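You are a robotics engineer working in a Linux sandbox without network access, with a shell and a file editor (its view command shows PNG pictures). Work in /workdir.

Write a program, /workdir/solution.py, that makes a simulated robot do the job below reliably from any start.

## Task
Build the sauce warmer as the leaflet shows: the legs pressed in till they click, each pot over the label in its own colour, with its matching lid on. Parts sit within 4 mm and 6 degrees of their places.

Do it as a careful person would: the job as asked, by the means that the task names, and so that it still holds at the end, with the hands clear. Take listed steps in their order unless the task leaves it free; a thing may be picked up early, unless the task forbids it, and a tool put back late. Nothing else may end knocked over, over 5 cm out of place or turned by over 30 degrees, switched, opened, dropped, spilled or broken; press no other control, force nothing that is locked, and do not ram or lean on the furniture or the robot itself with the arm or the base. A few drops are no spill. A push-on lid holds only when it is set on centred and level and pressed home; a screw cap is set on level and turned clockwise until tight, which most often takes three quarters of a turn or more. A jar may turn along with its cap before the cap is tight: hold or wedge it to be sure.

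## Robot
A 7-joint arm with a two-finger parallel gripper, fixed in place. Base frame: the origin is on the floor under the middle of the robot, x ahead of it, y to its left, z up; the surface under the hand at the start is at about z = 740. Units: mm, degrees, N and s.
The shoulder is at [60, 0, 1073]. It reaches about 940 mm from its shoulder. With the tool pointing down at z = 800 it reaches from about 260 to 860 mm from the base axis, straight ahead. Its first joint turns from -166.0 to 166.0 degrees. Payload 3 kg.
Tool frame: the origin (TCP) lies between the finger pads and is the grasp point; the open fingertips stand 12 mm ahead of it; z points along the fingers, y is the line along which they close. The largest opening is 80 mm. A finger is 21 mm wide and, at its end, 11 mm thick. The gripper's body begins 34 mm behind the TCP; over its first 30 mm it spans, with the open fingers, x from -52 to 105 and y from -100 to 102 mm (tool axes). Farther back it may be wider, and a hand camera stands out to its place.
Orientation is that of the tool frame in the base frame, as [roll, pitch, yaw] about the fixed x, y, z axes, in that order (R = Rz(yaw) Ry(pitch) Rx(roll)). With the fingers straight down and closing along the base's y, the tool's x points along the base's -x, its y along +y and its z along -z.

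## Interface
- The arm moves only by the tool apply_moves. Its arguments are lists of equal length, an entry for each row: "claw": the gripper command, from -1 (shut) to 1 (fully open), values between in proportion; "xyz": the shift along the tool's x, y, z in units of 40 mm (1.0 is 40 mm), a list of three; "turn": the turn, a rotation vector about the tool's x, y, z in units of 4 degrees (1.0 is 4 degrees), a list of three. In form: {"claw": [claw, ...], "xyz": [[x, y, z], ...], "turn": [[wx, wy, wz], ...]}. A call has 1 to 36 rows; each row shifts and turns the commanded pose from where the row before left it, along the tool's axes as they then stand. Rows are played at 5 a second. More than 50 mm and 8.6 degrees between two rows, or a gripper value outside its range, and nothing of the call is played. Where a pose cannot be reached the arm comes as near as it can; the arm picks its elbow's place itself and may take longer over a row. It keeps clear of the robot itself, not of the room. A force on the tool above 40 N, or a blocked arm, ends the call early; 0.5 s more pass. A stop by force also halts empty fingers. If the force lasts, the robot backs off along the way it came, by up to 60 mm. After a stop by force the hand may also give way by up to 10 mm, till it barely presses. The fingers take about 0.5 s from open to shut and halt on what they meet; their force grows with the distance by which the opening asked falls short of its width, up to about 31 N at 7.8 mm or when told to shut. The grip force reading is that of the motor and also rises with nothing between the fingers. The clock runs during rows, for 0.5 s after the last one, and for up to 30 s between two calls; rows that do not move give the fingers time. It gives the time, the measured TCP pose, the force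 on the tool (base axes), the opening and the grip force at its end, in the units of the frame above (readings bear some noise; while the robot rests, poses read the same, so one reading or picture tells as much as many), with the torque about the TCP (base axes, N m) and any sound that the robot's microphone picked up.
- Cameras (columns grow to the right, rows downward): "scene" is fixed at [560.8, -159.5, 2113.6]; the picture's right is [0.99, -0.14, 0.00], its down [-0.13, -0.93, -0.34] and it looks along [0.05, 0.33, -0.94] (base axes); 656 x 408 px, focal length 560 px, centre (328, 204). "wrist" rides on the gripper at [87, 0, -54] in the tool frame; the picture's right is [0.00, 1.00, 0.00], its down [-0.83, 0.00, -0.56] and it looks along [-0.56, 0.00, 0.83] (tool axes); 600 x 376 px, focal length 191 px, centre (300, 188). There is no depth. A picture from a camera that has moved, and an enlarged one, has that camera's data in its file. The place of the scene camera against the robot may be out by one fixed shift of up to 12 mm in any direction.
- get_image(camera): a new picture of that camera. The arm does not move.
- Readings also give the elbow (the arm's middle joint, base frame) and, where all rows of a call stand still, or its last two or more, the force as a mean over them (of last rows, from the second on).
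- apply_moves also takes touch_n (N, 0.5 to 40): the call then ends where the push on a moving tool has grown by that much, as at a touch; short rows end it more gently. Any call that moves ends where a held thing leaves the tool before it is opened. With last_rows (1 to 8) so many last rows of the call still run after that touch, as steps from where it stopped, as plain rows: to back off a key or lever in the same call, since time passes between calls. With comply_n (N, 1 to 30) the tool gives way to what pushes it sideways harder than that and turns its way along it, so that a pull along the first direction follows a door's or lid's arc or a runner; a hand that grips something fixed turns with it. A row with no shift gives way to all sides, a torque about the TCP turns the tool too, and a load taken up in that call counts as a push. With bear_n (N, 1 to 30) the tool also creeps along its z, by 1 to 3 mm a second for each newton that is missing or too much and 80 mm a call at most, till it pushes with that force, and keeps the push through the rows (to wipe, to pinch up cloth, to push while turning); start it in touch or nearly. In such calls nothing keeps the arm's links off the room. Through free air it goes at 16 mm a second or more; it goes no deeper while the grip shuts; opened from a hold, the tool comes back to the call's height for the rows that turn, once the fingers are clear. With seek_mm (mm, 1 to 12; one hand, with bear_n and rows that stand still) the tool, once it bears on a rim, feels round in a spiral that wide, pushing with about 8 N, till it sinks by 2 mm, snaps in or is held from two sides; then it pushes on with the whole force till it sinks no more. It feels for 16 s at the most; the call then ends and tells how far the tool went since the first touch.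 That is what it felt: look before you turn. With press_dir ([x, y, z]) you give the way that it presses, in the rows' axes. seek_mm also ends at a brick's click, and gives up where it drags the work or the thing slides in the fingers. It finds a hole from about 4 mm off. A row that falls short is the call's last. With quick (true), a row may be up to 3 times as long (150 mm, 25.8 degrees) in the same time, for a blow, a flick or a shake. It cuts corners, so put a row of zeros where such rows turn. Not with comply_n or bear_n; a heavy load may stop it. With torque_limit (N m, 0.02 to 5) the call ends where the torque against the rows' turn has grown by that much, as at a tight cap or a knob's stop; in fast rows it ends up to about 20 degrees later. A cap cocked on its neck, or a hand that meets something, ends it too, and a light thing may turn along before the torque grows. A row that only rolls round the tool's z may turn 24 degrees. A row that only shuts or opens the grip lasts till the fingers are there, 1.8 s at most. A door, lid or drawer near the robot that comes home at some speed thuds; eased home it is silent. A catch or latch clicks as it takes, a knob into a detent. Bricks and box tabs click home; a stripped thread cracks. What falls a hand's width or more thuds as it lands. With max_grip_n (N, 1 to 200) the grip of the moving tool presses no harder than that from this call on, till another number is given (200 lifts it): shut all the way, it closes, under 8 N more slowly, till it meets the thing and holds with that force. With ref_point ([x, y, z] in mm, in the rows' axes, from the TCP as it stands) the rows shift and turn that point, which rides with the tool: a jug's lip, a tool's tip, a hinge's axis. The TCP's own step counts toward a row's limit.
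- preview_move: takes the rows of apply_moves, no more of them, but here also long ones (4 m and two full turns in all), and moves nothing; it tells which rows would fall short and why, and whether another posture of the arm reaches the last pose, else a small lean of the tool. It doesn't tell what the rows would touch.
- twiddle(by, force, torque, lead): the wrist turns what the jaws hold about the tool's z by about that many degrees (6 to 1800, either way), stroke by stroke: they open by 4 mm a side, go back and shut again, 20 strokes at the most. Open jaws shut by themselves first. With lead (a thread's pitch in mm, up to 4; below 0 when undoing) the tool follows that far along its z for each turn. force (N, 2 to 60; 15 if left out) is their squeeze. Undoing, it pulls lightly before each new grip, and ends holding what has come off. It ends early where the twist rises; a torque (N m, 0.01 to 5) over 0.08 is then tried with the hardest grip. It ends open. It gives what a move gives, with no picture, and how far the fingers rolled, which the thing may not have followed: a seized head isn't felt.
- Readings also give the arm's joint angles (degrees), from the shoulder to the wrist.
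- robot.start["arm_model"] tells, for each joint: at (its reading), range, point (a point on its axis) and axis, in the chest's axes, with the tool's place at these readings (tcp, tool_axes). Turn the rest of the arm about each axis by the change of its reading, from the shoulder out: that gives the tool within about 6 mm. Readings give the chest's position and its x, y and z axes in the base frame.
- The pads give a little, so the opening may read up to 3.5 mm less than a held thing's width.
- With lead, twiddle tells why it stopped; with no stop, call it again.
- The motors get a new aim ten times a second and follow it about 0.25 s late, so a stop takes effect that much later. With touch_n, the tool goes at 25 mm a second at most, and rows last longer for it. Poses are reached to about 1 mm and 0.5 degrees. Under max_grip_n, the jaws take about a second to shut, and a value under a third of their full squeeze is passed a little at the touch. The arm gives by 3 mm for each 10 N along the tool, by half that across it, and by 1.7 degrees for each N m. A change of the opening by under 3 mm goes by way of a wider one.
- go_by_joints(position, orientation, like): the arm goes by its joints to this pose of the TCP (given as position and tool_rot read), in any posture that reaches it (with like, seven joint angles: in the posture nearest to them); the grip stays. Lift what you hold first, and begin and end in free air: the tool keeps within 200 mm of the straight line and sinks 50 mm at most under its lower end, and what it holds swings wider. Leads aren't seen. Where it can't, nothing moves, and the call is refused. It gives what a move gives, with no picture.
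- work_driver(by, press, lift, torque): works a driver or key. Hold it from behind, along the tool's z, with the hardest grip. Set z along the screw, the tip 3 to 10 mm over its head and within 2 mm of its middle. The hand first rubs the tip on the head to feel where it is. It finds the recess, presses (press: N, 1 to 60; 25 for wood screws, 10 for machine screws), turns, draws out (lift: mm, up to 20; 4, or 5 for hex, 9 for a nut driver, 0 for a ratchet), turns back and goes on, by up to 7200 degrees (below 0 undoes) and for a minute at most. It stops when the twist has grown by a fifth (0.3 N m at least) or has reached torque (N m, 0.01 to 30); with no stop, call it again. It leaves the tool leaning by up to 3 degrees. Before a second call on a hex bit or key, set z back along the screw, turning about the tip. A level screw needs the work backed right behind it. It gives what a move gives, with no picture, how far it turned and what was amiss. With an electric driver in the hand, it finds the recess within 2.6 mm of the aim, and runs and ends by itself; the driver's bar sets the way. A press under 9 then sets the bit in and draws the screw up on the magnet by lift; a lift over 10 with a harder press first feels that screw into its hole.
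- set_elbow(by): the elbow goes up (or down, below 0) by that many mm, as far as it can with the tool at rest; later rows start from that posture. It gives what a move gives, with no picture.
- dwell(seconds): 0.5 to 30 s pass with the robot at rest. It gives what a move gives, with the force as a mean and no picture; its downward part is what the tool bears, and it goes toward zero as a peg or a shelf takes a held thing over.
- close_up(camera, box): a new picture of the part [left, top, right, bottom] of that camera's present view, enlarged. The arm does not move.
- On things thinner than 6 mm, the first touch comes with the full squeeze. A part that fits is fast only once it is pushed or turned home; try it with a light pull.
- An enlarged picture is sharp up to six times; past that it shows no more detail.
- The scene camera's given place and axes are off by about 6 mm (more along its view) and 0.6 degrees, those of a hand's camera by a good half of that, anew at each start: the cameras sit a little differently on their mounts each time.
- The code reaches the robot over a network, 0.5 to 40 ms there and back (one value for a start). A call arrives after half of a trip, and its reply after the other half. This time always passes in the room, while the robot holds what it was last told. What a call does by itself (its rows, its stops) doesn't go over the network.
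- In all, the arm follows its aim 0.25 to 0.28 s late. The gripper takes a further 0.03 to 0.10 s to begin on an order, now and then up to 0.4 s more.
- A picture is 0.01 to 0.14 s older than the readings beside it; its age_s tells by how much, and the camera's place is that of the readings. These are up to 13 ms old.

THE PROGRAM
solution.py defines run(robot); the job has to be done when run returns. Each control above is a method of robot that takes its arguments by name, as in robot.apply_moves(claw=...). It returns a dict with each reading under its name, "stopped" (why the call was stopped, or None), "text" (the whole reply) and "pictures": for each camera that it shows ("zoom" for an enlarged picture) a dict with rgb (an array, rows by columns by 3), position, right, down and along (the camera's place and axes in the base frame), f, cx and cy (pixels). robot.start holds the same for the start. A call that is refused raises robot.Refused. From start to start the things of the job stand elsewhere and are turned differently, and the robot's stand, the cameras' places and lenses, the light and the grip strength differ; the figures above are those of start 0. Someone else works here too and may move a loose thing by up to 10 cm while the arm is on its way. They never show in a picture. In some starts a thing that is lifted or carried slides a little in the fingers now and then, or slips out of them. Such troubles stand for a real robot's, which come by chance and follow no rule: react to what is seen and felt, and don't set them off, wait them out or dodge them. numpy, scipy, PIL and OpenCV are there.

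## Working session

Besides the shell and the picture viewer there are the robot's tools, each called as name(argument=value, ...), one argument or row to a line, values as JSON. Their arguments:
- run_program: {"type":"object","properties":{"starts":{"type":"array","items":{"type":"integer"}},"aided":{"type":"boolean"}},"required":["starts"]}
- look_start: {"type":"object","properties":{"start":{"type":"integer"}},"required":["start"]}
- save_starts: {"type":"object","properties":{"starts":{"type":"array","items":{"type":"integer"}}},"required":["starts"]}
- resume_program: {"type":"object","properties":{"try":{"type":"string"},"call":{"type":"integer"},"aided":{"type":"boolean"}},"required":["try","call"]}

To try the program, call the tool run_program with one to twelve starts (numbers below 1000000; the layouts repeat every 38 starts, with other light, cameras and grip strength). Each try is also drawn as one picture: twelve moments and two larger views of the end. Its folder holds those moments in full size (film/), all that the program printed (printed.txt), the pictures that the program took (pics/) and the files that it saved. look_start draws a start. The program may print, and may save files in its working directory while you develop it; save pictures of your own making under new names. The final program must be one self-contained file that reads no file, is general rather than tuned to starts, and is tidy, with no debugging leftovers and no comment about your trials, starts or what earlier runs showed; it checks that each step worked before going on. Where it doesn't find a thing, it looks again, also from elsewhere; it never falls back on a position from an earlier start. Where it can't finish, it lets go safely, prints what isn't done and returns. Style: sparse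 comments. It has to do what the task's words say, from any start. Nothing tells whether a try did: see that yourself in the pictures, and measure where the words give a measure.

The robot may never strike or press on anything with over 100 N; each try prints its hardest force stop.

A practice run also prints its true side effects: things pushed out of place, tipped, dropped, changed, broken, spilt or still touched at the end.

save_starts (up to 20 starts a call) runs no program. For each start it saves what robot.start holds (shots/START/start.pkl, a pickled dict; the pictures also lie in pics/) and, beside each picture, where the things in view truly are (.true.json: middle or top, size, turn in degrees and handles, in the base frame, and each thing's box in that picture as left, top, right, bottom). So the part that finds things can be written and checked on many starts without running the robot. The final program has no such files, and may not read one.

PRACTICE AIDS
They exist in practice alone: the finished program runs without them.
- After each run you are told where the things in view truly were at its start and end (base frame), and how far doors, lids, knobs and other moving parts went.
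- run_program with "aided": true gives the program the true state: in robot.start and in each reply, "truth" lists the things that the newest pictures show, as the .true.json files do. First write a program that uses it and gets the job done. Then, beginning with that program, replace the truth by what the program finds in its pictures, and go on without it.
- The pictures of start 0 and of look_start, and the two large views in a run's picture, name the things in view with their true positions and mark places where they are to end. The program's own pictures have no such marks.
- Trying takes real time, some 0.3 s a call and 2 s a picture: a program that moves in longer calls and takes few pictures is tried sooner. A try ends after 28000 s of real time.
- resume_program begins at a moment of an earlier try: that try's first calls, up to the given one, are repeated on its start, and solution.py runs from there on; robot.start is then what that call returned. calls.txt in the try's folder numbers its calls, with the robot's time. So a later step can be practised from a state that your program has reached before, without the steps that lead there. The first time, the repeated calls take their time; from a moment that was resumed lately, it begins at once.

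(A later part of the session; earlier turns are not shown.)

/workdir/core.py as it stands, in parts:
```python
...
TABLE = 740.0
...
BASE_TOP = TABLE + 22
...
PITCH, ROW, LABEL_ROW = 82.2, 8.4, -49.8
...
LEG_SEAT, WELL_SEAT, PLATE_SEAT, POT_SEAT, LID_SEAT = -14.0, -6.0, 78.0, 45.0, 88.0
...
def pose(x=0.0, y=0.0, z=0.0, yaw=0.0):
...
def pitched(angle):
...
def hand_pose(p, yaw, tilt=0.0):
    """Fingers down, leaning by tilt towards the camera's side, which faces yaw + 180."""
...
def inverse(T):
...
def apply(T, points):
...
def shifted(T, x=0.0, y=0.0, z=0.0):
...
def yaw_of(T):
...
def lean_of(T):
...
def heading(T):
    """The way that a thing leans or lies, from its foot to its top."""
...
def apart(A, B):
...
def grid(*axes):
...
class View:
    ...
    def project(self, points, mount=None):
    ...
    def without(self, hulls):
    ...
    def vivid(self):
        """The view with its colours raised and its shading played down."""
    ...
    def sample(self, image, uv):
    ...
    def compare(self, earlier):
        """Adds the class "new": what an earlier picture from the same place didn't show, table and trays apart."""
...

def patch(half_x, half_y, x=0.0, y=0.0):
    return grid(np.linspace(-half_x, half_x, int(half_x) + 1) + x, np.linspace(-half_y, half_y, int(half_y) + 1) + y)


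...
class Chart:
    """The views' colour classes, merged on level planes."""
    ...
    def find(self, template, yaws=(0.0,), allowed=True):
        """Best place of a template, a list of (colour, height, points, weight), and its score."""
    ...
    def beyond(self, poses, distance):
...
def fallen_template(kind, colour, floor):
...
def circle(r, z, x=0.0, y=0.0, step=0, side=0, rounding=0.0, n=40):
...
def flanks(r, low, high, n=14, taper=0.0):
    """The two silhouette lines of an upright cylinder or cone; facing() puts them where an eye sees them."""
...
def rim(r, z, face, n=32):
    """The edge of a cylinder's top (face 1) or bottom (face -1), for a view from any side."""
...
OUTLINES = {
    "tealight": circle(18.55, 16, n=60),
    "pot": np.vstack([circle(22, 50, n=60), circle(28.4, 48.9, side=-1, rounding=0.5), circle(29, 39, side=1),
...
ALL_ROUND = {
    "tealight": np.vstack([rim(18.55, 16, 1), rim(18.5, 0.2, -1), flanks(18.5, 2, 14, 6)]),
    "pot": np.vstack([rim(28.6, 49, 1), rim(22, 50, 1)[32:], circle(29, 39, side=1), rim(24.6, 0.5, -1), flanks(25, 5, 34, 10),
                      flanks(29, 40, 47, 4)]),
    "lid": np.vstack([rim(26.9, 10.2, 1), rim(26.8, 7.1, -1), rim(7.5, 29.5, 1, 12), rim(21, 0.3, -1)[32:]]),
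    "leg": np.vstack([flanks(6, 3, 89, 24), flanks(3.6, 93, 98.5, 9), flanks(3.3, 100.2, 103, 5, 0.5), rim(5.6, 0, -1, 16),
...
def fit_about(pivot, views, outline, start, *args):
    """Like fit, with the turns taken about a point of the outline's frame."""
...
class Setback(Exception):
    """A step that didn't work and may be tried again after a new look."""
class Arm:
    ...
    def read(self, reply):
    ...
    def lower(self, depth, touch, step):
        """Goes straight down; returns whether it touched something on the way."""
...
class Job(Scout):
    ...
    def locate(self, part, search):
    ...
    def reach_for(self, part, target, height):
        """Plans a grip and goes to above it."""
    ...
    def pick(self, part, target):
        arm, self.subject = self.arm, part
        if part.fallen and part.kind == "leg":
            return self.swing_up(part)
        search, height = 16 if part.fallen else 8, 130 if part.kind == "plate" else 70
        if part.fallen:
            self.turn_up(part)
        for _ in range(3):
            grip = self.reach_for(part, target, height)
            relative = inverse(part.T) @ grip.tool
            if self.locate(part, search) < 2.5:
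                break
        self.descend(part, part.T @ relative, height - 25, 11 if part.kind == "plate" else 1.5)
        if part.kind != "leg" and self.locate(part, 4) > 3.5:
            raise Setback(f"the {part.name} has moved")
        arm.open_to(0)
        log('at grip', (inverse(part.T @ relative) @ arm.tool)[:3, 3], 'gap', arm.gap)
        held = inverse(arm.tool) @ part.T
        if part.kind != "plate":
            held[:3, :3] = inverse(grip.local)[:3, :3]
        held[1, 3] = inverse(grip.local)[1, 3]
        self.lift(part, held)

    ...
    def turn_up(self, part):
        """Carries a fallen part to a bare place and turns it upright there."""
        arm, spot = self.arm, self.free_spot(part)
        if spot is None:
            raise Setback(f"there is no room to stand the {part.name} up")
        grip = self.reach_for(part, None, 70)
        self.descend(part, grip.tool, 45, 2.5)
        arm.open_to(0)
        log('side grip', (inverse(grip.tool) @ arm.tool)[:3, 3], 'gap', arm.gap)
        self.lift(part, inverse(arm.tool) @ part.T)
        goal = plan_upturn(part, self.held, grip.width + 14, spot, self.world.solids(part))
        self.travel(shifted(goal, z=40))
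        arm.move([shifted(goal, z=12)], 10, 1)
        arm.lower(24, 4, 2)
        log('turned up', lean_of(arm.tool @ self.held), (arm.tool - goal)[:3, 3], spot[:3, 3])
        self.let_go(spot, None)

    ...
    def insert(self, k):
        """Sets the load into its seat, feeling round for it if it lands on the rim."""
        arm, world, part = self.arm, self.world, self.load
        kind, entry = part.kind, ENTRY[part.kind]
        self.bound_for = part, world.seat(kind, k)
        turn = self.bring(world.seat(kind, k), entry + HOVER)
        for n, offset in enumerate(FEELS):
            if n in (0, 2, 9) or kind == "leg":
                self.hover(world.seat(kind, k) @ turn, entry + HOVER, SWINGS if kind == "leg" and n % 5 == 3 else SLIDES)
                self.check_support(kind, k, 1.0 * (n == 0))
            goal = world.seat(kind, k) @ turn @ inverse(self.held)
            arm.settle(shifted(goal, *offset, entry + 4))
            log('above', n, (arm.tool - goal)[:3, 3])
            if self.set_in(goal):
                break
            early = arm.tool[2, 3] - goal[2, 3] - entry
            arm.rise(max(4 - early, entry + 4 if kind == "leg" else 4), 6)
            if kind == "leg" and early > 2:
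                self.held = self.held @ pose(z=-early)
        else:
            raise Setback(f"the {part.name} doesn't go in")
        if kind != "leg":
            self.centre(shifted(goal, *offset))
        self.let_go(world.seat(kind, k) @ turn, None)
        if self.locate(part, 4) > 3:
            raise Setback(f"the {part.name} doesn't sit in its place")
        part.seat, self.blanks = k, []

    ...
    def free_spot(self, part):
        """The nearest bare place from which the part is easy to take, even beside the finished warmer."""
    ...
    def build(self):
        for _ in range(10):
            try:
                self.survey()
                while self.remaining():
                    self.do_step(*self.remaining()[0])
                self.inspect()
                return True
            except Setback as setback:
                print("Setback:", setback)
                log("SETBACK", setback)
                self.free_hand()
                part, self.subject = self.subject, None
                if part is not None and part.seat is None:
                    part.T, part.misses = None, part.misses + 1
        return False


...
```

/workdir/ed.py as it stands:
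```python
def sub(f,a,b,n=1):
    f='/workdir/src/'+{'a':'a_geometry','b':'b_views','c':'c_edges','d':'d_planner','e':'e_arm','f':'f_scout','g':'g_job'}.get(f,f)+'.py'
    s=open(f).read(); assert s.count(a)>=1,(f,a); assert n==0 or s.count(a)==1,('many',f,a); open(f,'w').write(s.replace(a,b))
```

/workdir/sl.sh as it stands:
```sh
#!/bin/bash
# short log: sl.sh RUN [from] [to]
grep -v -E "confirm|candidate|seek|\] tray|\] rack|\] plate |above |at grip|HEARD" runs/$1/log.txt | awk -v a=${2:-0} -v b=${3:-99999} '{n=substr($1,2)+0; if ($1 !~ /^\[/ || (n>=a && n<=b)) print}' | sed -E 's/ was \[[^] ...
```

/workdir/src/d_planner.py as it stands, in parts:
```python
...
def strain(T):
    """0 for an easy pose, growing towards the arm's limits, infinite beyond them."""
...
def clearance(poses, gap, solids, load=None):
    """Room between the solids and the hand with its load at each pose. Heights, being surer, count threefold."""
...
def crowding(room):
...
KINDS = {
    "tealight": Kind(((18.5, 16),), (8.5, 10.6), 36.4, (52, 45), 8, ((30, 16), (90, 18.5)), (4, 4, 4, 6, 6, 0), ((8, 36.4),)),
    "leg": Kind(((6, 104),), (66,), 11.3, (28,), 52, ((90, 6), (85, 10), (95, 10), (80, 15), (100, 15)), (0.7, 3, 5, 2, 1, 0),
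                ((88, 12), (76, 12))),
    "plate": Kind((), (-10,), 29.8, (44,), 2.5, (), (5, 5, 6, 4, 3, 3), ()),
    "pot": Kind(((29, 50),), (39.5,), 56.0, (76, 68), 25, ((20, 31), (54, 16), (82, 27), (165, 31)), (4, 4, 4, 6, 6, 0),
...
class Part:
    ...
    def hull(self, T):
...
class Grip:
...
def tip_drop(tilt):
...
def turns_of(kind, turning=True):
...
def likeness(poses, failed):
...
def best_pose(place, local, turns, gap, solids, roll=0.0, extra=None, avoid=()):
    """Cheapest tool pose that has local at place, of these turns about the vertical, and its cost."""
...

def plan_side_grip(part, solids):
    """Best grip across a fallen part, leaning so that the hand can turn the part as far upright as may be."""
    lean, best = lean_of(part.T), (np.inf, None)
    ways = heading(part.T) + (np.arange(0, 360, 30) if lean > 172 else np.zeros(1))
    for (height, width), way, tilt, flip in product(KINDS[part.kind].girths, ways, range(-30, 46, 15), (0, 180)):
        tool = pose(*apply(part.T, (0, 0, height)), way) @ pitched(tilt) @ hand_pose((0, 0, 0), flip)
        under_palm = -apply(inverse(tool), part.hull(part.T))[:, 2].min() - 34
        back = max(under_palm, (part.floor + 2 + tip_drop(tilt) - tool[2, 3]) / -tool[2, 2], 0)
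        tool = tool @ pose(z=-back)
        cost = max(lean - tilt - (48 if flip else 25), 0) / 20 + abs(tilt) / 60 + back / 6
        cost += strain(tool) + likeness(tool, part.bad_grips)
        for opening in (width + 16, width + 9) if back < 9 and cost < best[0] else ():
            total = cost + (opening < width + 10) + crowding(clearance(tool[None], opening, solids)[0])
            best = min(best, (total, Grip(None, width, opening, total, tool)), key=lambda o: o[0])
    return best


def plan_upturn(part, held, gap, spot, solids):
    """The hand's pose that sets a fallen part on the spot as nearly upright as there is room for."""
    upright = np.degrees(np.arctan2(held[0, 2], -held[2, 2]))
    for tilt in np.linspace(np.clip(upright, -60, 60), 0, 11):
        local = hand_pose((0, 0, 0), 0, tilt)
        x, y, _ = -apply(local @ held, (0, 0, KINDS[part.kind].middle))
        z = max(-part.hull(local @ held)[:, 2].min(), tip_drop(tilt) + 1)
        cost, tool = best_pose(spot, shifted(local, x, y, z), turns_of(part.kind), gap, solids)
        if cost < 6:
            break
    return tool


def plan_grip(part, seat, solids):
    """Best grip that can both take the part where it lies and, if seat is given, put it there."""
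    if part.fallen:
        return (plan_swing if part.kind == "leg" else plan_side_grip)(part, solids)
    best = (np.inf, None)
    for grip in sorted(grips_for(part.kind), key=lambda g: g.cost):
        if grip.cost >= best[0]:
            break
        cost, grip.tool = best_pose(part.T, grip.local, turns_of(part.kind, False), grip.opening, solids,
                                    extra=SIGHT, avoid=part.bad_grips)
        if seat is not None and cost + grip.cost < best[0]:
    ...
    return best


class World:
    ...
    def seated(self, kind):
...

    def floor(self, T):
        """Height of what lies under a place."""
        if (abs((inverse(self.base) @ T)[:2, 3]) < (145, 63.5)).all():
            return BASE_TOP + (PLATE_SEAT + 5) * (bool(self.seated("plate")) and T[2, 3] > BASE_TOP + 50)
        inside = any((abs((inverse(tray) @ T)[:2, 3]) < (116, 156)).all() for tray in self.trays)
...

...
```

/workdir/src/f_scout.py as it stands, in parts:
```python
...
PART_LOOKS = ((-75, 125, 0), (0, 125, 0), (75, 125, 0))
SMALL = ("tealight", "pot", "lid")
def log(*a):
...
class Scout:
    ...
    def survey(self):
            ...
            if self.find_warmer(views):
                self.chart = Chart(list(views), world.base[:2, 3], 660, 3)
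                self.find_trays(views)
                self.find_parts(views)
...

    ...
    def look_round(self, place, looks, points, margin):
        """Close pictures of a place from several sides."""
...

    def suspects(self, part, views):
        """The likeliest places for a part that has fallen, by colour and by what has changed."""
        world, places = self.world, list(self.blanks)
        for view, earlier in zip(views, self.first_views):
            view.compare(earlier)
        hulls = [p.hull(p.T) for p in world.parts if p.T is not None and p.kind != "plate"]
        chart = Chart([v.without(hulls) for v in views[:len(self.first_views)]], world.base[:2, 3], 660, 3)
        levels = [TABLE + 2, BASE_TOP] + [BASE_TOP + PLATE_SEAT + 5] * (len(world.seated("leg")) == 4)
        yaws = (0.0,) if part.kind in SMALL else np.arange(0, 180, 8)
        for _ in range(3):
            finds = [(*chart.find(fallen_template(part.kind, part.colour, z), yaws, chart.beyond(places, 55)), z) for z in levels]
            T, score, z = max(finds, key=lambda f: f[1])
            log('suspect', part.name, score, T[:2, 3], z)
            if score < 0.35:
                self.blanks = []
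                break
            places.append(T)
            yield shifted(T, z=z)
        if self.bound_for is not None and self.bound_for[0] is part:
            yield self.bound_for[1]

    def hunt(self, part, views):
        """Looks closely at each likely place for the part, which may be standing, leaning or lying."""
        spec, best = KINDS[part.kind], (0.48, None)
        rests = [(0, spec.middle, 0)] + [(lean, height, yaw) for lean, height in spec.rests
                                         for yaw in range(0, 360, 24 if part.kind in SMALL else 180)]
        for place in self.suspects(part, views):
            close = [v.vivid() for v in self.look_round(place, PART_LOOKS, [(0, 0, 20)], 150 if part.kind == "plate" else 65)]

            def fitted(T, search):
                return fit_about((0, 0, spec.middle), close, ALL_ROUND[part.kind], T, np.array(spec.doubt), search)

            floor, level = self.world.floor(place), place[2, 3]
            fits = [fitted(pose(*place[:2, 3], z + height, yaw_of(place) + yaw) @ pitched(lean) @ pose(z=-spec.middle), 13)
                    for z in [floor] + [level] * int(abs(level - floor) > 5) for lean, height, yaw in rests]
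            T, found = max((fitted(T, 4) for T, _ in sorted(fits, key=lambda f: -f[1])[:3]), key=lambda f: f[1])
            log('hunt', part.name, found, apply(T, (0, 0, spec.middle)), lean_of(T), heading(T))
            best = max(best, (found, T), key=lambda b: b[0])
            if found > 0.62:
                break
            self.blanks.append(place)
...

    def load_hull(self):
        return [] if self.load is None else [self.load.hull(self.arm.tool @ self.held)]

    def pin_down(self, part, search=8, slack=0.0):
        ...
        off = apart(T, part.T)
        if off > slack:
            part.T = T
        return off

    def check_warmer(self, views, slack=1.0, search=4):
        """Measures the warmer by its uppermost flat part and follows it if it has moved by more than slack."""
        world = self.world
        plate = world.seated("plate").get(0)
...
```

```bash
cd /workdir && python3 - <<'EOF'
from ed import sub
sub('c','"tealight": circle(18.55, 16, n=60),','"tealight": np.vstack([circle(18.8, 16.2, side=-1, n=60), circle(18.8, 15.5, side=1, n=60)]),')
sub('c','np.vstack([rim(18.55, 16, 1), rim(18.5, 0.2, -1), flanks(18.5, 2, 14, 6)])','np.vstack([rim(18.75, 15.9, 1), rim(18.5, 0.2, -1), flanks(18.5, 2, 14, 6)])')
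sub('b','''

def patch(''','''
    def shows_wick(self, tealight):
        middle, around = (self.sample(self.raw, self.project(apply(tealight, points))[None]).mean(-1).min()
                          for points in (grid(*[np.arange(-4, 4, 0.3)] * 2, (16.5,)), circle(9, 16)[:, :3]))
        return middle < 0.8 * around


def patch(''')
sub('f','''        if off > slack:
            part.T = T
        return off
''','''        if off > slack:
            part.T = T
        if part.kind == "tealight" and part.misses and not view.shows_wick(T):
            part.T = T @ pose(z=16) @ pitched(180)
            part.floor = self.world.floor(T)
        return off
''')
s=open('src/f_scout.py').read()
a=s.index('    def suspects'); b=s.index('    def load_hull')
s=s[:a]+'''    def suspects(self, part, views):
        """The likeliest places for a part that has fallen, by colour and by what has changed."""
        world, places = self.world, list(self.blanks)
        for view, earlier in zip(views, self.first_views):
            view.compare(earlier)
        known = [p.hull(p.T) for p in world.parts if p.T is not None and p.kind != "plate"]
        views = [v.without(known) for v in views[:len(self.first_views)]]
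        beside = Chart([v.without(world.covered()) for v in views], world.base[:2, 3], 660, 3)
        upon = Chart([v.without(world.holes()) for v in views], world.base[:2, 3], 180, 3)
        levels = [(beside, TABLE + 2), (upon, world.floor(shifted(world.base, z=100)))]
        if part.kind == "plate":
            levels.append((upon, BASE_TOP + PLATE_SEAT + 5))
        yaws = (0.0,) if part.kind in SMALL else np.arange(0, 180, 8)
        for _ in range(3):
            finds = [(*chart.find(fallen_template(part.kind, part.colour, z), yaws,
                                  chart.beyond(places, 55) & (chart is beside or world.on_base(chart.xy, 20))), z)
                     for chart, z in levels]
            T, score, z = max(finds, key=lambda f: f[1])
            log('suspect', part.name, score, T[:2, 3], z)
            if score < 0.35:
                self.blanks = []
                break
            places.append(T)
            yield shifted(T, z=z)
        if self.bound_for is not None and self.bound_for[0] is part:
            yield self.bound_for[1]

    def fit_fallen(self, part, place, views):
        """Tries each way that the part could rest at this place; returns the best pose and the trust in it."""
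        spec, world, middle = KINDS[part.kind], self.world, (0, 0, KINDS[part.kind].middle)
        rests = [(0, spec.middle, 0)] + [(lean, height, yaw) for lean, height in spec.rests
                                         for yaw in range(0, 360, 24 if part.kind in SMALL else 180)]
        others = [p.T for p in world.parts if p.T is not None and p.kind in SMALL]

        def fitted(T, z, search):
            T, found = fit_about(middle, views, ALL_ROUND[part.kind], T, np.array(spec.doubt), search)
            centre = pose(*apply(T, middle))
            if lean_of(T) > 35 and any(apart(centre, other) < 15 for other in others):
                return 0.0, T, z
            return found - 0.01 * max(abs(centre[2, 3] - z) - 6, 0), T, z

        floor, level = world.floor(place), place[2, 3]
        fits = [fitted(pose(*place[:2, 3], z + height, yaw_of(place) + yaw) @ pitched(lean) @ pose(z=-spec.middle), z + height, 13)
                for z in [floor] + [level] * int(abs(level - floor) > 5) for lean, height, yaw in rests]
        found, T, _ = max((fitted(T, z, 4) for _, T, z in sorted(fits, key=lambda f: -f[0])[:3]), key=lambda f: f[0])
        log('hunt', part.name, found, apply(T, middle), lean_of(T), heading(T))
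        return T, found

    def hunt(self, part, views):
        """Looks closely at each likely place for the part, which may be standing, leaning or lying."""
        best = 0.48
        for place in self.suspects(part, views):
            close = self.look_round(place, PART_LOOKS, [(0, 0, 20)], 150 if part.kind == "plate" else 65)
            T, found = self.fit_fallen(part, place, [v.vivid() for v in close])
            if found > best:
                best, part.T, part.floor = found, T, self.world.floor(T)
            else:
                self.blanks.append(place)
            if found > 0.6:
                break

'''+s[b:]
open('src/f_scout.py','w').write(s)
sub('f','''                self.chart = Chart(list(views), world.base[:2, 3], 660, 3)
''','''                covered = world.covered() if world.seated("plate") else []
                self.chart = Chart([v.without(covered) for v in views], world.base[:2, 3], 660, 3)
''')
sub('d','''    def floor(self, T):
        """Height of what lies under a place."""
        if (abs((inverse(self.base) @ T)[:2, 3]) < (145, 63.5)).all():
''','''    def on_base(self, xy, margin=0):
        return (abs((xy - self.base[:2, 3]) @ self.base[:2, :2]) < np.add((145, 63.5), margin)).all(-1)

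    def covered(self):
        """Hulls of the base and the seated plate."""
        return [apply(self.base, grid((-147, 147), (-66, 66), (-22, 1)))] + [p.hull(p.T) for p in self.seated("plate").values()]

    def holes(self):
        """Hulls of the holes in the seated plate."""
        return [apply(p.T, circle(26, 5, k * PITCH)[:, :3]) for p in self.seated("plate").values() for k in (-1, 0, 1)]

    def floor(self, T):
        """Height of what lies under a place."""
        if self.on_base(T[:2, 3]):
''')
s=open('src/d_planner.py').read()
a=s.index('def plan_side_grip'); b=s.index('def plan_grip')
s=s[:a]+'''def plan_side_grip(part, solids):
    """Best grip across a fallen part, leaning so that the hand can turn the part as far upright as may be."""
    lean, best = lean_of(part.T), (np.inf, None)
    askew = np.arange(0, 360, 20) if lean > 172 else (0, -14, 14)
    for (height, width), off, tilt, flip in product(KINDS[part.kind].girths, askew, (-30, -15, 0, 15, 22, 30, 45), (0, 180)):
        tool = pose(*apply(part.T, (0, 0, height)), heading(part.T) + off) @ pitched(tilt) @ hand_pose((0, 0, 0), flip)
        under_palm = -apply(inverse(tool), part.hull(part.T))[:, 2].min() - 34
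        back = max(under_palm, (part.floor + 2 + tip_drop(tilt) - tool[2, 3]) / -tool[2, 2], 0)
        tool = tool @ pose(z=-back)
        cost = max(lean - tilt - (55 if flip else 25), 0) / 15 + abs(tilt) / 60 + back / 10 + 3 * (lean < 172 and off != 0)
        cost += strain(tool) + likeness(tool, part.bad_grips)
        for opening in (width + 18, width + 10) if back < 10 and cost < best[0] else ():
            total = cost + (opening < width + 12) + crowding(clearance(tool[None], opening, solids)[0])
            best = min(best, (total, Grip(None, width, opening, total, tool)), key=lambda o: o[0])
    return best


def plan_upturn(part, held, gap, spot, solids):
    """The hand's pose that sets a fallen part on the spot as nearly upright as there is room for."""
    upright = np.degrees(np.arctan2(held[0, 2], -held[2, 2]))
    for tilt, drop in product(np.linspace(np.clip(upright, -60, 60), 0, 11), (0, 6)):
        local = hand_pose((0, 0, 0), 0, tilt)
        x, y, _ = -apply(local @ held, (0, 0, KINDS[part.kind].middle))
        z = max(drop - part.hull(local @ held)[:, 2].min(), tip_drop(tilt) + 1)
        cost, tool = best_pose(spot, shifted(local, x, y, z), turns_of(part.kind), gap, solids)
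        if cost < 6:
            break
    return tool


'''+s[b:]
open('src/d_planner.py','w').write(s)
sub('g','''        search, height = 16 if part.fallen else 8, 130 if part.kind == "plate" else 70
        if part.fallen:
            self.turn_up(part)
        for _ in range(3):
            grip = self.reach_for(part, target, height)
            relative = inverse(part.T) @ grip.tool
            if self.locate(part, search) < 2.5:
                break
''','''        search, height = 8, 130 if part.kind == "plate" else 70
        for _ in range(4):
            if part.fallen:
                self.turn_up(part)
                search = 16
            grip = self.reach_for(part, target, height)
            relative = inverse(part.T) @ grip.tool
            if self.locate(part, search) < 2.5 and not part.fallen:
                break
        else:
            raise Setback(f"the {part.name} doesn't stay put")
''')
sub('g','''        arm, spot = self.arm, self.free_spot(part)
        if spot is None:
            raise Setback(f"there is no room to stand the {part.name} up")
''','''        arm, spot = self.arm, self.free_spot(part)
        if spot is None:
            raise Setback(f"there is no room to turn the {part.name} up")
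''')
sub('g','arm.lower(24, 4, 2)','arm.lower(16, 4, 2)')
sub('g','''            if self.locate(part, 4) > 3:''','''            if self.locate(part, 4) > 3:''') if False else None
sub('g','''        if self.locate(part, 4) > 3:
''','''        if self.locate(part, 4) > 3 or part.fallen:
''')
sub('g','for _ in range(10):','for _ in range(14):')
EOF
python3 build.py devlog.py x_slip.py; cat > t_wick.py <<'EOF'
from devv import *
import sys
def wick(self,tealight):
        middle, around = (self.sample(self.raw, self.project(apply(tealight, points))[None]).mean(-1).min()
                          for points in (grid(*[np.arange(-4, 4, 0.3)] * 2, (16.5,)), circle(9, 16)[:, :3]))
        return middle/around
R=[]
for p in sys.argv[1:]:
  for f in fits('runs/'+p+'*',who='pin_down',kind='tealight'):
    if f['out'][1]>.3: R.append((round(float(wick(f['V'][0],f['out'][0])),3),f['run'][5:],f['n']))
R.sort(reverse=True); print(len(R),R[:14],R[len(R)//2])
EOF
python3 t_wick.py 031 032 034
```

```text
270 [(1.192, '034_start94', 266), (1.067, '034_start68', 90), (1.06, '034_start94', 191), (1.039, '034_start94', 185), (1.034, '034_start94', 188), (1.014, '034_start94', 195), (1.005, '034_start68', 86), (0.999, '034_start68', 102), (0.597, '032_start60', 38), (0.569, '032_start60', 70), (0.567, '031_start53', 49), (0.563, '034_start71', 64), (0.528, '031_start40', 49), (0.522, '034_start69', 102)] (0.348, '031_start47', 51)
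```

run_program(
  starts=[68,69,94,111,112,132],
  aided=true,
)

```text
start 68: the program ran to its end; ended at 654 s after 481 calls; force stops 0; side effects: wm pot2 broken; picture: runs/035_start68/film.png
truly, at the start (base frame, mm): slate base middle [404.0, 444.0, 751.0], turned 145.0 degrees; warmer plate middle [155.0, 707.0, 758.0], turned 33.0 degrees; tealight middle [738.0, 294.0, 752.0], turned -42.0 degrees; red sauce pot middle [774.0, 237.0, 769.0], turned 132.0 degrees; red pot lid middle [709.0, 163.0, 759.0], turned -148.0 degrees; tealight middle [540.0, 507.0, 748.0], turned 167.0 degrees; black sauce pot middle [602.0, 453.0, 765.0], turned -106.0 degrees; black pot lid middle [544.0, 127.0, 759.0], turned 105.0 degrees; tealight middle [374.0, 284.0, 748.0], turned -112.0 degrees; pink sauce pot middle [625.0, 89.0, 769.0], turned 135.0 degrees; pink pot lid middle [732.0, 71.0, 755.0], turned -51.0 degrees; warmer leg middle [140.0, 566.0, 800.0], turned 123.0 degrees; warmer leg middle [190.0, 599.0, 800.0], turned 123.0 degrees; warmer leg middle [240.0, 631.0, 800.0], turned 123.0 degrees; warmer leg middle [290.0, 664.0, 800.0], turned 123.0 degrees; green pot tray middle [643.0, 212.0, 747.0], turned -45.0 degrees
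truly, at the end (base frame, mm): slate base middle [404.0, 444.0, 751.0], turned 145.0 degrees; warmer plate middle [399.0, 437.0, 842.0], turned -35.0 degrees; tealight middle [331.0, 483.0, 764.0], turned -1.0 degrees; red sauce pot middle [466.0, 390.0, 832.0], turned 176.0 degrees; red pot lid middle [709.0, 163.0, 759.0], turned -148.0 degrees; tealight middle [399.0, 435.0, 764.0], turned 170.0 degrees; black sauce pot middle [398.0, 436.0, 832.0], turned -100.0 degrees; black pot lid middle [544.0, 127.0, 759.0], turned 105.0 degrees; tealight middle [467.0, 391.0, 764.0], turned -112.0 degrees; pink sauce pot middle [-11539.0, -731.0, -60005.0], turned -78.0 degrees; pink pot lid middle [732.0, 71.0, 755.0], turned -51.0 degrees; warmer leg middle [482.0, 338.0, 800.0], turned 81.0 degrees; warmer leg middle [520.0, 394.0, 800.0], turned 85.0 degrees; warmer leg middle [316.0, 535.0, 800.0], turned 114.0 degrees; warmer leg middle [277.0, 479.0, 800.0], turned 120.0 degrees; green leg tray middle [174.0, 678.0, 753.0], turned -57.0 degrees
gave up ('pot', 2)
gave up ('lid', 0)
gave up ('lid', 1)
gave up None
CRASH

start 69: the program ran to its end; ended at 1107 s after 687 calls; force stops 0; side effects: none; picture: runs/035_start69/film.png
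truly, at the start (base frame, mm): slate base middle [452.0, 488.0, 751.0], turned 123.0 degrees; warmer plate middle [197.0, 738.0, 758.0], turned 40.0 degrees; tealight middle [629.0, 189.0, 752.0], turned 39.0 degrees; red sauce pot middle [842.0, 383.0, 765.0], turned 40.0 degrees; red pot lid middle [742.0, 325.0, 759.0], turned 135.0 degrees; tealight middle [590.0, 268.0, 752.0], turned 111.0 degrees; black sauce pot middle [773.0, 226.0, 769.0], turned -179.0 degrees; black pot lid middle [388.0, 344.0, 755.0], turned -97.0 degrees; tealight middle [436.0, 266.0, 748.0], turned -10.0 degrees; pink sauce pot middle [699.0, 39.0, 765.0], turned -128.0 degrees; pink pot lid middle [672.0, 255.0, 759.0], turned 135.0 degrees; warmer leg middle [199.0, 596.0, 800.0], turned 130.0 degrees; warmer leg middle [245.0, 634.0, 800.0], turned 130.0 degrees; warmer leg middle [291.0, 673.0, 800.0], turned 130.0 degrees; warmer leg middle [337.0, 711.0, 800.0], turned 130.0 degrees; green leg tray middle [220.0, 711.0, 753.0], turned -50.0 degrees
truly, at the end (base frame, mm): slate base middle [452.0, 488.0, 751.0], turned 123.0 degrees; warmer plate middle [446.0, 483.0, 842.0], turned -57.0 degrees; red sauce pot middle [490.0, 413.0, 832.0], turned 52.0 degrees; red pot lid middle [490.0, 413.0, 865.0], turned 154.0 degrees; tealight middle [400.0, 551.0, 764.0], turned 150.0 degrees; black sauce pot middle [445.0, 482.0, 832.0], turned -159.0 degrees; black pot lid middle [445.0, 482.0, 865.0], turned -113.0 degrees; pink sauce pot middle [528.0, -554.0, 27.0], turned -30.0 degrees; pink pot lid middle [672.0, 255.0, 759.0], turned 135.0 degrees; warmer leg middle [540.0, 397.0, 800.0], turned 92.0 degrees; warmer leg middle [482.0, 360.0, 800.0], turned 96.0 degrees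; warmer leg middle [406.0, 606.0, 800.0], turned 118.0 degrees; warmer leg middle [349.0, 569.0, 800.0], turned 123.0 degrees; warmer leaflet middle [647.0, 722.0, 873.0], turned -46.0 degrees; green leg tray middle [220.0, 711.0, 753.0], turned -50.0 degrees; green pot tray middle [679.0, 247.0, 747.0], turned -45.0 degrees
gave up ('pot', 2)
Done.

start 94: the program ran to its end; ended at 1188 s after 772 calls; force stops 0; side effects: none; picture: runs/035_start94/film.png
truly, at the start (base frame, mm): slate base middle [476.0, 465.0, 751.0], turned -40.0 degrees; warmer plate middle [162.0, 734.0, 758.0], turned 47.0 degrees; tealight middle [337.0, 350.0, 748.0], turned 66.0 degrees; red sauce pot middle [725.0, 223.0, 769.0], turned 153.0 degrees; red pot lid middle [828.0, 364.0, 755.0], turned -92.0 degrees; tealight middle [837.0, 172.0, 748.0], turned -173.0 degrees; black sauce pot middle [802.0, 266.0, 769.0], turned 135.0 degrees; black pot lid middle [435.0, 307.0, 755.0], turned 164.0 degrees; tealight middle [559.0, 540.0, 748.0], turned -136.0 degrees; pink sauce pot middle [735.0, 86.0, 765.0], turned -60.0 degrees; pink pot lid middle [631.0, 260.0, 759.0], turned 56.0 degrees; warmer leg middle [180.0, 593.0, 800.0], turned 137.0 degrees; warmer leg middle [222.0, 637.0, 800.0], turned 137.0 degrees; warmer leg middle [263.0, 681.0, 800.0], turned 137.0 degrees; warmer leg middle [304.0, 724.0, 800.0], turned 137.0 degrees; green leg tray middle [188.0, 710.0, 753.0], turned -43.0 degrees
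truly, at the end (base frame, mm): slate base middle [476.0, 465.0, 751.0], turned -40.0 degrees; warmer plate middle [482.0, 473.0, 842.0], turned -40.0 degrees; red sauce pot middle [420.0, 525.0, 832.0], turned 41.0 degrees; red pot lid middle [421.0, 525.0, 865.0], turned -49.0 degrees; black sauce pot middle [482.0, 473.0, 832.0], turned 163.0 degrees; black pot lid middle [481.0, 473.0, 865.0], turned 178.0 degrees; pink sauce pot middle [544.0, 420.0, 832.0], turned -27.0 degrees; pink pot lid middle [544.0, 419.0, 865.0], turned 70.0 degrees; warmer leg middle [365.0, 525.0, 800.0], turned 120.0 degrees; warmer leg middle [409.0, 577.0, 800.0], turned 121.0 degrees; warmer leg middle [554.0, 365.0, 800.0], turned 100.0 degrees; warmer leg middle [598.0, 417.0, 800.0], turned 105.0 degrees; green pot tray middle [679.0, 248.0, 747.0], turned -45.0 degrees; warmer leaflet middle [622.0, 709.0, 873.0], turned -37.0 degrees
gave up ('pot', 0)
Done.

start 111: the program ran to its end; ended at 813 s after 545 calls; force stops 0; side effects: none; picture: runs/035_start111/film.png
truly, at the start (base frame, mm): slate base middle [652.0, 72.0, 751.0], turned -114.0 degrees; warmer plate middle [606.0, 436.0, 758.0], turned -7.0 degrees; tealight middle [414.0, -62.0, 748.0], turned -53.0 degrees; red sauce pot middle [649.0, -197.0, 769.0], turned 104.0 degrees; red pot lid middle [691.0, -410.0, 755.0], turned -140.0 degrees; tealight middle [412.0, -195.0, 748.0], turned -150.0 degrees; black sauce pot middle [683.0, -281.0, 769.0], turned 15.0 degrees; black pot lid middle [538.0, -167.0, 759.0], turned 73.0 degrees; tealight middle [819.0, -338.0, 748.0], turned 104.0 degrees; pink sauce pot middle [505.0, -329.0, 769.0], turned 90.0 degrees; pink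 pot lid middle [467.0, 36.0, 755.0], turned 110.0 degrees; warmer leg middle [502.0, 338.0, 800.0], turned 83.0 degrees; warmer leg middle [562.0, 331.0, 800.0], turned 83.0 degrees; warmer leg middle [621.0, 323.0, 800.0], turned 83.0 degrees; warmer leg middle [681.0, 315.0, 800.0], turned 83.0 degrees; green leg tray middle [601.0, 401.0, 753.0], turned -97.0 degrees
truly, at the end (base frame, mm): slate base middle [653.0, 72.0, 751.0], turned -114.0 degrees; warmer plate middle [661.0, 69.0, 842.0], turned -114.0 degrees; red sauce pot middle [694.0, 143.0, 832.0], turned 155.0 degrees; red pot lid middle [694.0, 143.0, 865.0], turned -94.0 degrees; black sauce pot middle [661.0, 69.0, 832.0], turned 44.0 degrees; black pot lid middle [662.0, 69.0, 865.0], turned 97.0 degrees; pink sauce pot middle [627.0, -6.0, 832.0], turned 124.0 degrees; pink pot lid middle [626.0, -6.0, 865.0], turned 112.0 degrees; warmer leg middle [641.0, -58.0, 800.0], turned 46.0 degrees; warmer leg middle [579.0, -31.0, 800.0], turned 51.0 degrees; green pot tray middle [605.0, -255.0, 747.0], turned -90.0 degrees; warmer leaflet middle [911.0, 161.0, 873.0], turned -89.0 degrees; green leg tray middle [601.0, 401.0, 753.0], turned -97.0 degrees
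Done.

start 112: the program ran to its end; ended at 1759 s after 1127 calls; force stops 1, the hardest at 40 N; side effects: none; picture: runs/035_start112/film.png
truly, at the start (base frame, mm): slate base middle [410.0, 391.0, 751.0], turned 140.0 degrees; warmer plate middle [121.0, 598.0, 758.0], turned 37.0 degrees; tealight middle [275.0, 221.0, 748.0], turned -90.0 degrees; red sauce pot middle [694.0, 161.0, 769.0], turned -13.0 degrees; red pot lid middle [761.0, 43.0, 755.0], turned 150.0 degrees; tealight middle [722.0, 275.0, 748.0], turned 143.0 degrees; black sauce pot middle [611.0, 250.0, 769.0], turned -48.0 degrees; black pot lid middle [647.0, 79.0, 759.0], turned 33.0 degrees; tealight middle [824.0, 187.0, 748.0], turned 16.0 degrees; pink sauce pot middle [428.0, 103.0, 769.0], turned -101.0 degrees; pink pot lid middle [542.0, -14.0, 759.0], turned -58.0 degrees; warmer leg middle [115.0, 456.0, 800.0], turned 127.0 degrees; warmer leg middle [163.0, 492.0, 800.0], turned 127.0 degrees; warmer leg middle [211.0, 528.0, 800.0], turned 127.0 degrees; warmer leg middle [259.0, 564.0, 800.0], turned 127.0 degrees; green pot tray middle [584.0, 113.0, 747.0], turned -50.0 degrees
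truly, at the end (base frame, mm): slate base middle [415.0, 409.0, 751.0], turned 137.0 degrees; warmer plate middle [409.0, 404.0, 842.0], turned -43.0 degrees; tealight middle [469.0, 347.0, 764.0], turned -98.0 degrees; red sauce pot middle [469.0, 349.0, 832.0], turned 8.0 degrees; red pot lid middle [696.0, -37.0, 755.0], turned 145.0 degrees; tealight middle [350.0, 459.0, 764.0], turned -151.0 degrees; black sauce pot middle [408.0, 403.0, 832.0], turned 154.0 degrees; black pot lid middle [647.0, 79.0, 759.0], turned 33.0 degrees; tealight middle [409.0, 403.0, 764.0], turned 48.0 degrees; pink sauce pot middle [271.0, 284.0, 765.0], turned 112.0 degrees; pink pot lid middle [542.0, -14.0, 759.0], turned -58.0 degrees; warmer leg middle [524.0, 344.0, 800.0], turned 78.0 degrees; warmer leg middle [295.0, 462.0, 800.0], turned 113.0 degrees; warmer leg middle [477.0, 294.0, 800.0], turned 87.0 degrees; green pot tray middle [584.0, 113.0, 747.0], turned -50.0 degrees
gave up ('pot', 2)
gave up ('lid', 0)
gave up ('lid', 1)
Done.

start 132: the program ran to its end; ended at 999 s after 665 calls; force stops 0; side effects: none; picture: runs/035_start132/film.png
truly, at the start (base frame, mm): slate base middle [476.0, 465.0, 751.0], turned -40.0 degrees; warmer plate middle [162.0, 734.0, 758.0], turned 47.0 degrees; tealight middle [337.0, 350.0, 748.0], turned 66.0 degrees; red sauce pot middle [725.0, 223.0, 769.0], turned 153.0 degrees; red pot lid middle [828.0, 364.0, 755.0], turned -92.0 degrees; tealight middle [837.0, 172.0, 748.0], turned -173.0 degrees; black sauce pot middle [802.0, 266.0, 769.0], turned 135.0 degrees; black pot lid middle [435.0, 307.0, 755.0], turned 164.0 degrees; tealight middle [559.0, 540.0, 748.0], turned -136.0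 degrees; pink sauce pot middle [735.0, 86.0, 765.0], turned -60.0 degrees; pink pot lid middle [631.0, 260.0, 759.0], turned 56.0 degrees; warmer leg middle [180.0, 593.0, 800.0], turned 137.0 degrees; warmer leg middle [222.0, 637.0, 800.0], turned 137.0 degrees; warmer leg middle [263.0, 681.0, 800.0], turned 137.0 degrees; warmer leg middle [304.0, 724.0, 800.0], turned 137.0 degrees; green leg tray middle [188.0, 710.0, 753.0], turned -43.0 degrees
truly, at the end (base frame, mm): slate base middle [476.0, 465.0, 751.0], turned -40.0 degrees; warmer plate middle [482.0, 472.0, 842.0], turned -40.0 degrees; red sauce pot middle [419.0, 524.0, 832.0], turned 139.0 degrees; red pot lid middle [420.0, 524.0, 865.0], turned -57.0 degrees; black sauce pot middle [482.0, 472.0, 832.0], turned 66.0 degrees; black pot lid middle [482.0, 472.0, 865.0], turned 174.0 degrees; pink sauce pot middle [546.0, 419.0, 832.0], turned -60.0 degrees; pink pot lid middle [546.0, 420.0, 865.0], turned 67.0 degrees; warmer leg middle [365.0, 526.0, 800.0], turned 120.0 degrees; warmer leg middle [409.0, 578.0, 800.0], turned 120.0 degrees; warmer leg middle [555.0, 366.0, 800.0], turned 100.0 degrees; warmer leg middle [598.0, 418.0, 800.0], turned 105.0 degrees; green pot tray middle [680.0, 247.0, 747.0], turned -45.0 degrees; warmer leaflet middle [622.0, 709.0, 873.0], turned -37.0 degrees
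Done.
```

```bash
cd /workdir
python3 t_drop.py 035; grep -h -E "side grip|turned up|STOP" runs/035*/log.txt | cut -c1-160
```

```text
035_start111
   tealight 4 of 14 [507.67 6.07 805.5 ] [38 -> [487, -8, 748]/0 [418, -188, 748]/0 [] 
   tealight 1 of 17 [ 431.3 -173. 815.5] [65 -> [418, -188, 748]/0 [] 
   tealight 3 of 15 [ 797.72 -214.58 798.56] [129 -> [803, -233, 748]/0 [] 
   red pot 0 of 14 [ 649.66 -197.46 848. ] [264 ->  [] 
   black pot 17 of 15 [662.41 68.82 927. ] [309 -> [679, 56, 870]/0 [] 
   pink pot 3 of 14 [ 546.5 -221.97 840.5 ] [359 -> [537, -248, 769]/0 [534, -319, 769]/0 ["the pink pot isn't whe"] 
   black lid 4 of 12 [471.17 -87.58 815.5 ] [453 -> [480, -105, 755]/0 [] 
   pink lid 13 of 9 [596.18 -63.59 916.5 ] [499 -> [586, -83, 761]/22 [] 
035_start112
   tealight 6 of 14 [589.49 320.43 830.5 ] [57 -> [610, 324, 748]/0 [] 
   red pot 2 of 12 [670.99 178.53 865.5 ] [230 ->  [] 
   black pot 1 of 11 [614.1 304.24 840.5 ] [276 -> [642, 240, 771]/82 [623, 222, 769]/0 [] 
   pink pot 12 of 14 [329.96 405.6 928.8 ] [366 -> [315, 349, 775]/108 [271, 284, 765]/0 ['a move ended early (th', 'no pink pot was found', 'no pink pot was found', 'no pink pot was found'] GIVEUP
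035_start132
   tealight 2 of 9 [360.45 399.89 795.5 ] [41 -> [350, 376, 748]/0 [] 
   tealight 5 of 8 [481.88 471.43 815. ] [108 -> [491, 502, 770]/0 [] 
   tealight 11 of 15 [613.68 360.96 816.84] [172 -> [635, 339, 752]/0 [] 
   red lid 3 of 12 [783.62 326.31 840.43] [219 -> [791, 330, 764]/17 [] 
   red pot 7 of 17 [586.41 245.28 840.5 ] [347 -> [590, 184, 771]/82 [609, 177, 769]/0 [] 
   black pot 12 of 16 [573.57 412.97 921.84] [409 -> [604, 288, 771]/82 [596, 295, 771]/82 [341, 372, 765]/0 [] 
   pink pot 11 of 16 [599.19 323.5 916.5 ] [476 -> [633, 290, 775]/64 [322, 353, 765]/0 [] 
   pink lid 7 of 10 [459.75 239.43 805.5 ] [581 -> [469, 238, 761]/23 ["the pink lid isn't whe"] 
035_start68
   tealight 7 of 8 [422.64 449.47 814.2 ] [56 -> [452, 462, 770]/0 [] 
   tealight 17 of 17 [386.62 458.11 810.84] [118 -> [412, 446, 780]/0 [] 
   red pot 12 of 14 [518.43 364.54 920.5 ] [263 -> [542, 340, 765]/0 [] 
   black pot 1 of 10 [573.03 502.13 826.5 ] [307 -> [583, 484, 765]/0 [] 
   pink pot 19 of 19 [327.92 409.68 945.5 ] [354 -> [296, 369, 765]/180 [-11539, -731, -60005]/102 ['a move ended early (th', 'a move ended early (th', 'a move ended early (th', 'a move ended early (th'] GIVEUP
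035_start69
   tealight 1 of 14 [614.01 213.4 809.5 ] [69 ->  [] 
   tealight 2 of 14 [557.83 314.91 809.5 ] [117 -> [574, 291, 758]/21 ["the tealight isn't whe"] 
   red pot 1 of 15 [814.35 384.42 850.4 ] [289 ->  [] 
   black pot 20 of 17 [443.31 481.48 928.49] [336 -> [440, 484, 856]/32 [] 
   pink pot 9 of 23 [486.03 208.36 826.5 ] [396 -> [407, -336, 34]/79 [729, -556, 27]/82 [440, -364, 27]/82 ['no pink pot was found', 'no pink pot was found', 'no pink pot was found', 'no pink pot was found'] GIVEUP
   red lid 1 of 12 [736.82 349.49 815.5 ] [601 ->  [] 
   black lid 10 of 9 [323.36 497.39 903.25] [649 -> [304, 501, 755]/0 [] 
035_start94
   tealight 2 of 9 [360.76 400.45 795.5 ] [39 -> [352, 377, 748]/0 [371, 331, 748]/0 ['the fingers met someth'] 
   tealight 0 of 7 [531.22 537.34 795.5 ] [98 ->  [] 
   tealight 1 of 15 [836.83 171.85 831.84] [162 ->  [] 
   red lid 8 of 19 [628.24 368.16 825.43] [210 -> [658, 364, 764]/17 [] 
   red pot 13 of 17 [465.62 347.53 858. ] [340 -> [485, 265, 767]/82 [489, 270, 766]/83 [318, 349, 765]/0 [] 
   black pot 1 of 16 [756.21 295.92 851.84] [416 -> [771, 283, 769]/0 [] 
   pink pot 5 of 16 [653.46 229.21 846.5 ] [463 -> [664, 211, 769]/0 [] 
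   pink lid 0 of 10 [601.58 253.49 805.5 ] [734 -> [625, 257, 759]/0 [] 
[333 510s] side grip [ 0.1  -0.11 -1.18] gap 57.20
[338 522s] turned up 0.16 [-0.44 -0.81 -0.2 ] [622.61 223.31 744.  ]
[403 637s] side grip [ 0.09 -1.33 -0.08] gap 55.70
[411 658s]    STOP stopped in row 14: the force on the tool passed its limit at 40 N (the readings are from after the stop); the commanded pose is now the measu
[376 546s] side grip [-0.71 -0.05 -0.31] gap 57.20
[381 556s] turned up 0.08 [0.28 0.12 0.78] [608.57 176.27 744.  ]
[440 652s] side grip [ 1.73 -0.4   0.48] gap 56.60
[445 664s] turned up 0.05 [-1.19  0.08  0.67] [341.75 372.17 740.  ]
[506 759s] side grip [ 0.53  0.19 -0.94] gap 56.20
[511 770s] turned up 0.25 [1.83 1.06 0.77] [320.75 351.17 740.  ]
[383 559s] side grip [ 0.09 -0.69  0.63] gap 48.90
[377 572s] side grip [-0.24 -0.24  0.13] gap 56.00
[381 583s] turned up 0.37 [-1.12  0.64  2.01] [320.79 352.06 740.  ]
```

```bash
cd /workdir && ./sl.sh 035_start68 378 420 | grep -v -E "\] (legs|warmer) " | head -30; tail -12 runs/035_start68/log.txt | cut -c1-200; echo; ./sl.sh 035_start112 385 470 | grep -v -E "\] (legs|warmer) |TRUTH (warmer leg|tealight)" | head -50; echo; ./sl.sh 035_start94 380 740 | grep -E "SETBACK|GIVEUP|DROP|aside" 
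```

```text
[378 542s] hunt pink pot 0.63 [296.14 369.77 763.69] 179.11 25.76
[378 542s] grip pink pot 7.02 tilt -30.00 [308.53 21.92] 67
[383 559s] side grip [ 0.09 -0.69 0.63] gap 48.90
[386 567s] SETBACK a move ended early (the pose wasn't reached)
[390 574s] TRUTH pink sauce pot [-11539.0, -731.0, -60005.0] yaw -78.00 tilt 102 tcp [272.9 311.4 795.6]
[393 577s] SETBACK a move ended early (the pose wasn't reached)
[398 584s] SETBACK a move ended early (the pose wasn't reached)
[403 588s] SETBACK a move ended early (the pose wasn't reached)
[406 590s] GIVEUP ('pot', 2)
[408 592s] SETBACK a move ended early (the pose wasn't reached)
[413 596s] SETBACK a move ended early (the pose wasn't reached)
[418 600s] SETBACK a move ended early (the pose wasn't reached)
 File "solution.py", line 1804, in _build
 self.survey()
 ~~~~~~~~~~~^^
 File "solution.py", line 1083, in survey
 self.travel(hand_pose(apply(pose(*SHOULDER[:2], 1090, yaw), (radius, 0, 0)), yaw + turn))
 ~~~~~~~~~~~^^^^^^^^^^^^^^^^^^^^^^^^^^^^^^^^^^^^^^^^^^^^^^^^^^^^^^^^^^^^^^^^^^^^^^^^^^^^^^
 File "solution.py", line 1075, in travel
 self.arm.move(route(self.arm.aim, goal, self.arm.gap, solids, load), 35, rest)
 ~~~~~~~~~~~~~^^^^^^^^^^^^^^^^^^^^^^^^^^^^^^^^^^^^^^^^^^^^^^^^^^^^^^^^^^^^^^^^^
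 File "solution.py", line 998, in move
 raise Setback(f"a move ended early ({stop})")
<run_path>.Setback: a move ended early (the pose wasn't reached)


Traceback (most recent call last):
 File "solution.py", line 1775, in run
 _run3(robot)
 ~~~~~^^^^^^^
  File "solution.py", line 1752, in run
    _run(_Spy(robot))
    ~~~~^^^^^^^^^^^^^
  File "solution.py", line 1713, in run
    if job.build():
       ~~~~~~~~~^^
  File "solution.py", line 1815, in _build
    if step[0] in('leg','plate'): return False
       ~~~~^^^
TypeError: 'NoneType' object is not subscriptable


[391 599s] hunt pink pot 0.56 [315.19 350.02 773.54] 107.76 -128.32
[391 599s] suspect pink pot 0.33 [445.54 360.34] 845.00
[399 618s] hunt pink pot 0.15 [337.3 445.24 822.4 ] 33.75 -70.36
[399 618s] grip pink pot 2.42 tilt -22.00 [297.55 3.52] 75
[403 637s] side grip [ 0.09 -1.33 -0.08] gap 55.70
[406 647s] SETBACK a move ended early (the pose wasn't reached)
[411 658s] TRUTH slate base [415.0, 409.0, 751.0] yaw 137.00 tilt 0 tcp [280.8 299.7 827.1]
[411 658s] TRUTH warmer plate [409.0, 404.0, 842.0] yaw -43.00 tilt 0 tcp [280.8 299.7 827.1]
[411 658s] TRUTH red sauce pot [469.0, 349.0, 832.0] yaw 8.00 tilt 0 tcp [280.8 299.7 827.1]
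[411 658s] TRUTH black sauce pot [408.0, 403.0, 832.0] yaw 154.00 tilt 0 tcp [280.8 299.7 827.1]
[411 658s] STOP stopped in row 14: the force on the tool passed its limit at 40 N (the readings are from after the stop); the commanded pose is now th
[412 663s] TRUTH pink sauce pot [271.0, 284.0, 765.0] yaw 112.00 tilt 0 tcp [ 172.8 426.9 1091.1]
[424 678s] base 0.37
[435 697s] base 0.35
[435 697s] SETBACK no pink pot was found
[451 721s] base 0.38
[462 740s] base 0.35
[462 740s] SETBACK no pink pot was found

[416 630s] DROP black pot 1 of 16 [756.21 295.92 851.84]
[416 630s] SETBACK dropped on purpose
[463 700s] DROP pink pot 5 of 16 [653.46 229.21 846.5 ]
[463 700s] SETBACK dropped on purpose
[519 781s] SETBACK the red lid doesn't sit in its place
[576 883s] SETBACK no red pot was found
[604 929s] SETBACK no red pot was found
[631 975s] SETBACK no red pot was found
[659 1021s] SETBACK no red pot was found
[687 1067s] SETBACK no red pot was found
[690 1072s] GIVEUP ('pot', 0)
[734 1133s] DROP pink lid 0 of 10 [601.58 253.49 805.5 ]
[734 1133s] SETBACK dropped on purpose
```

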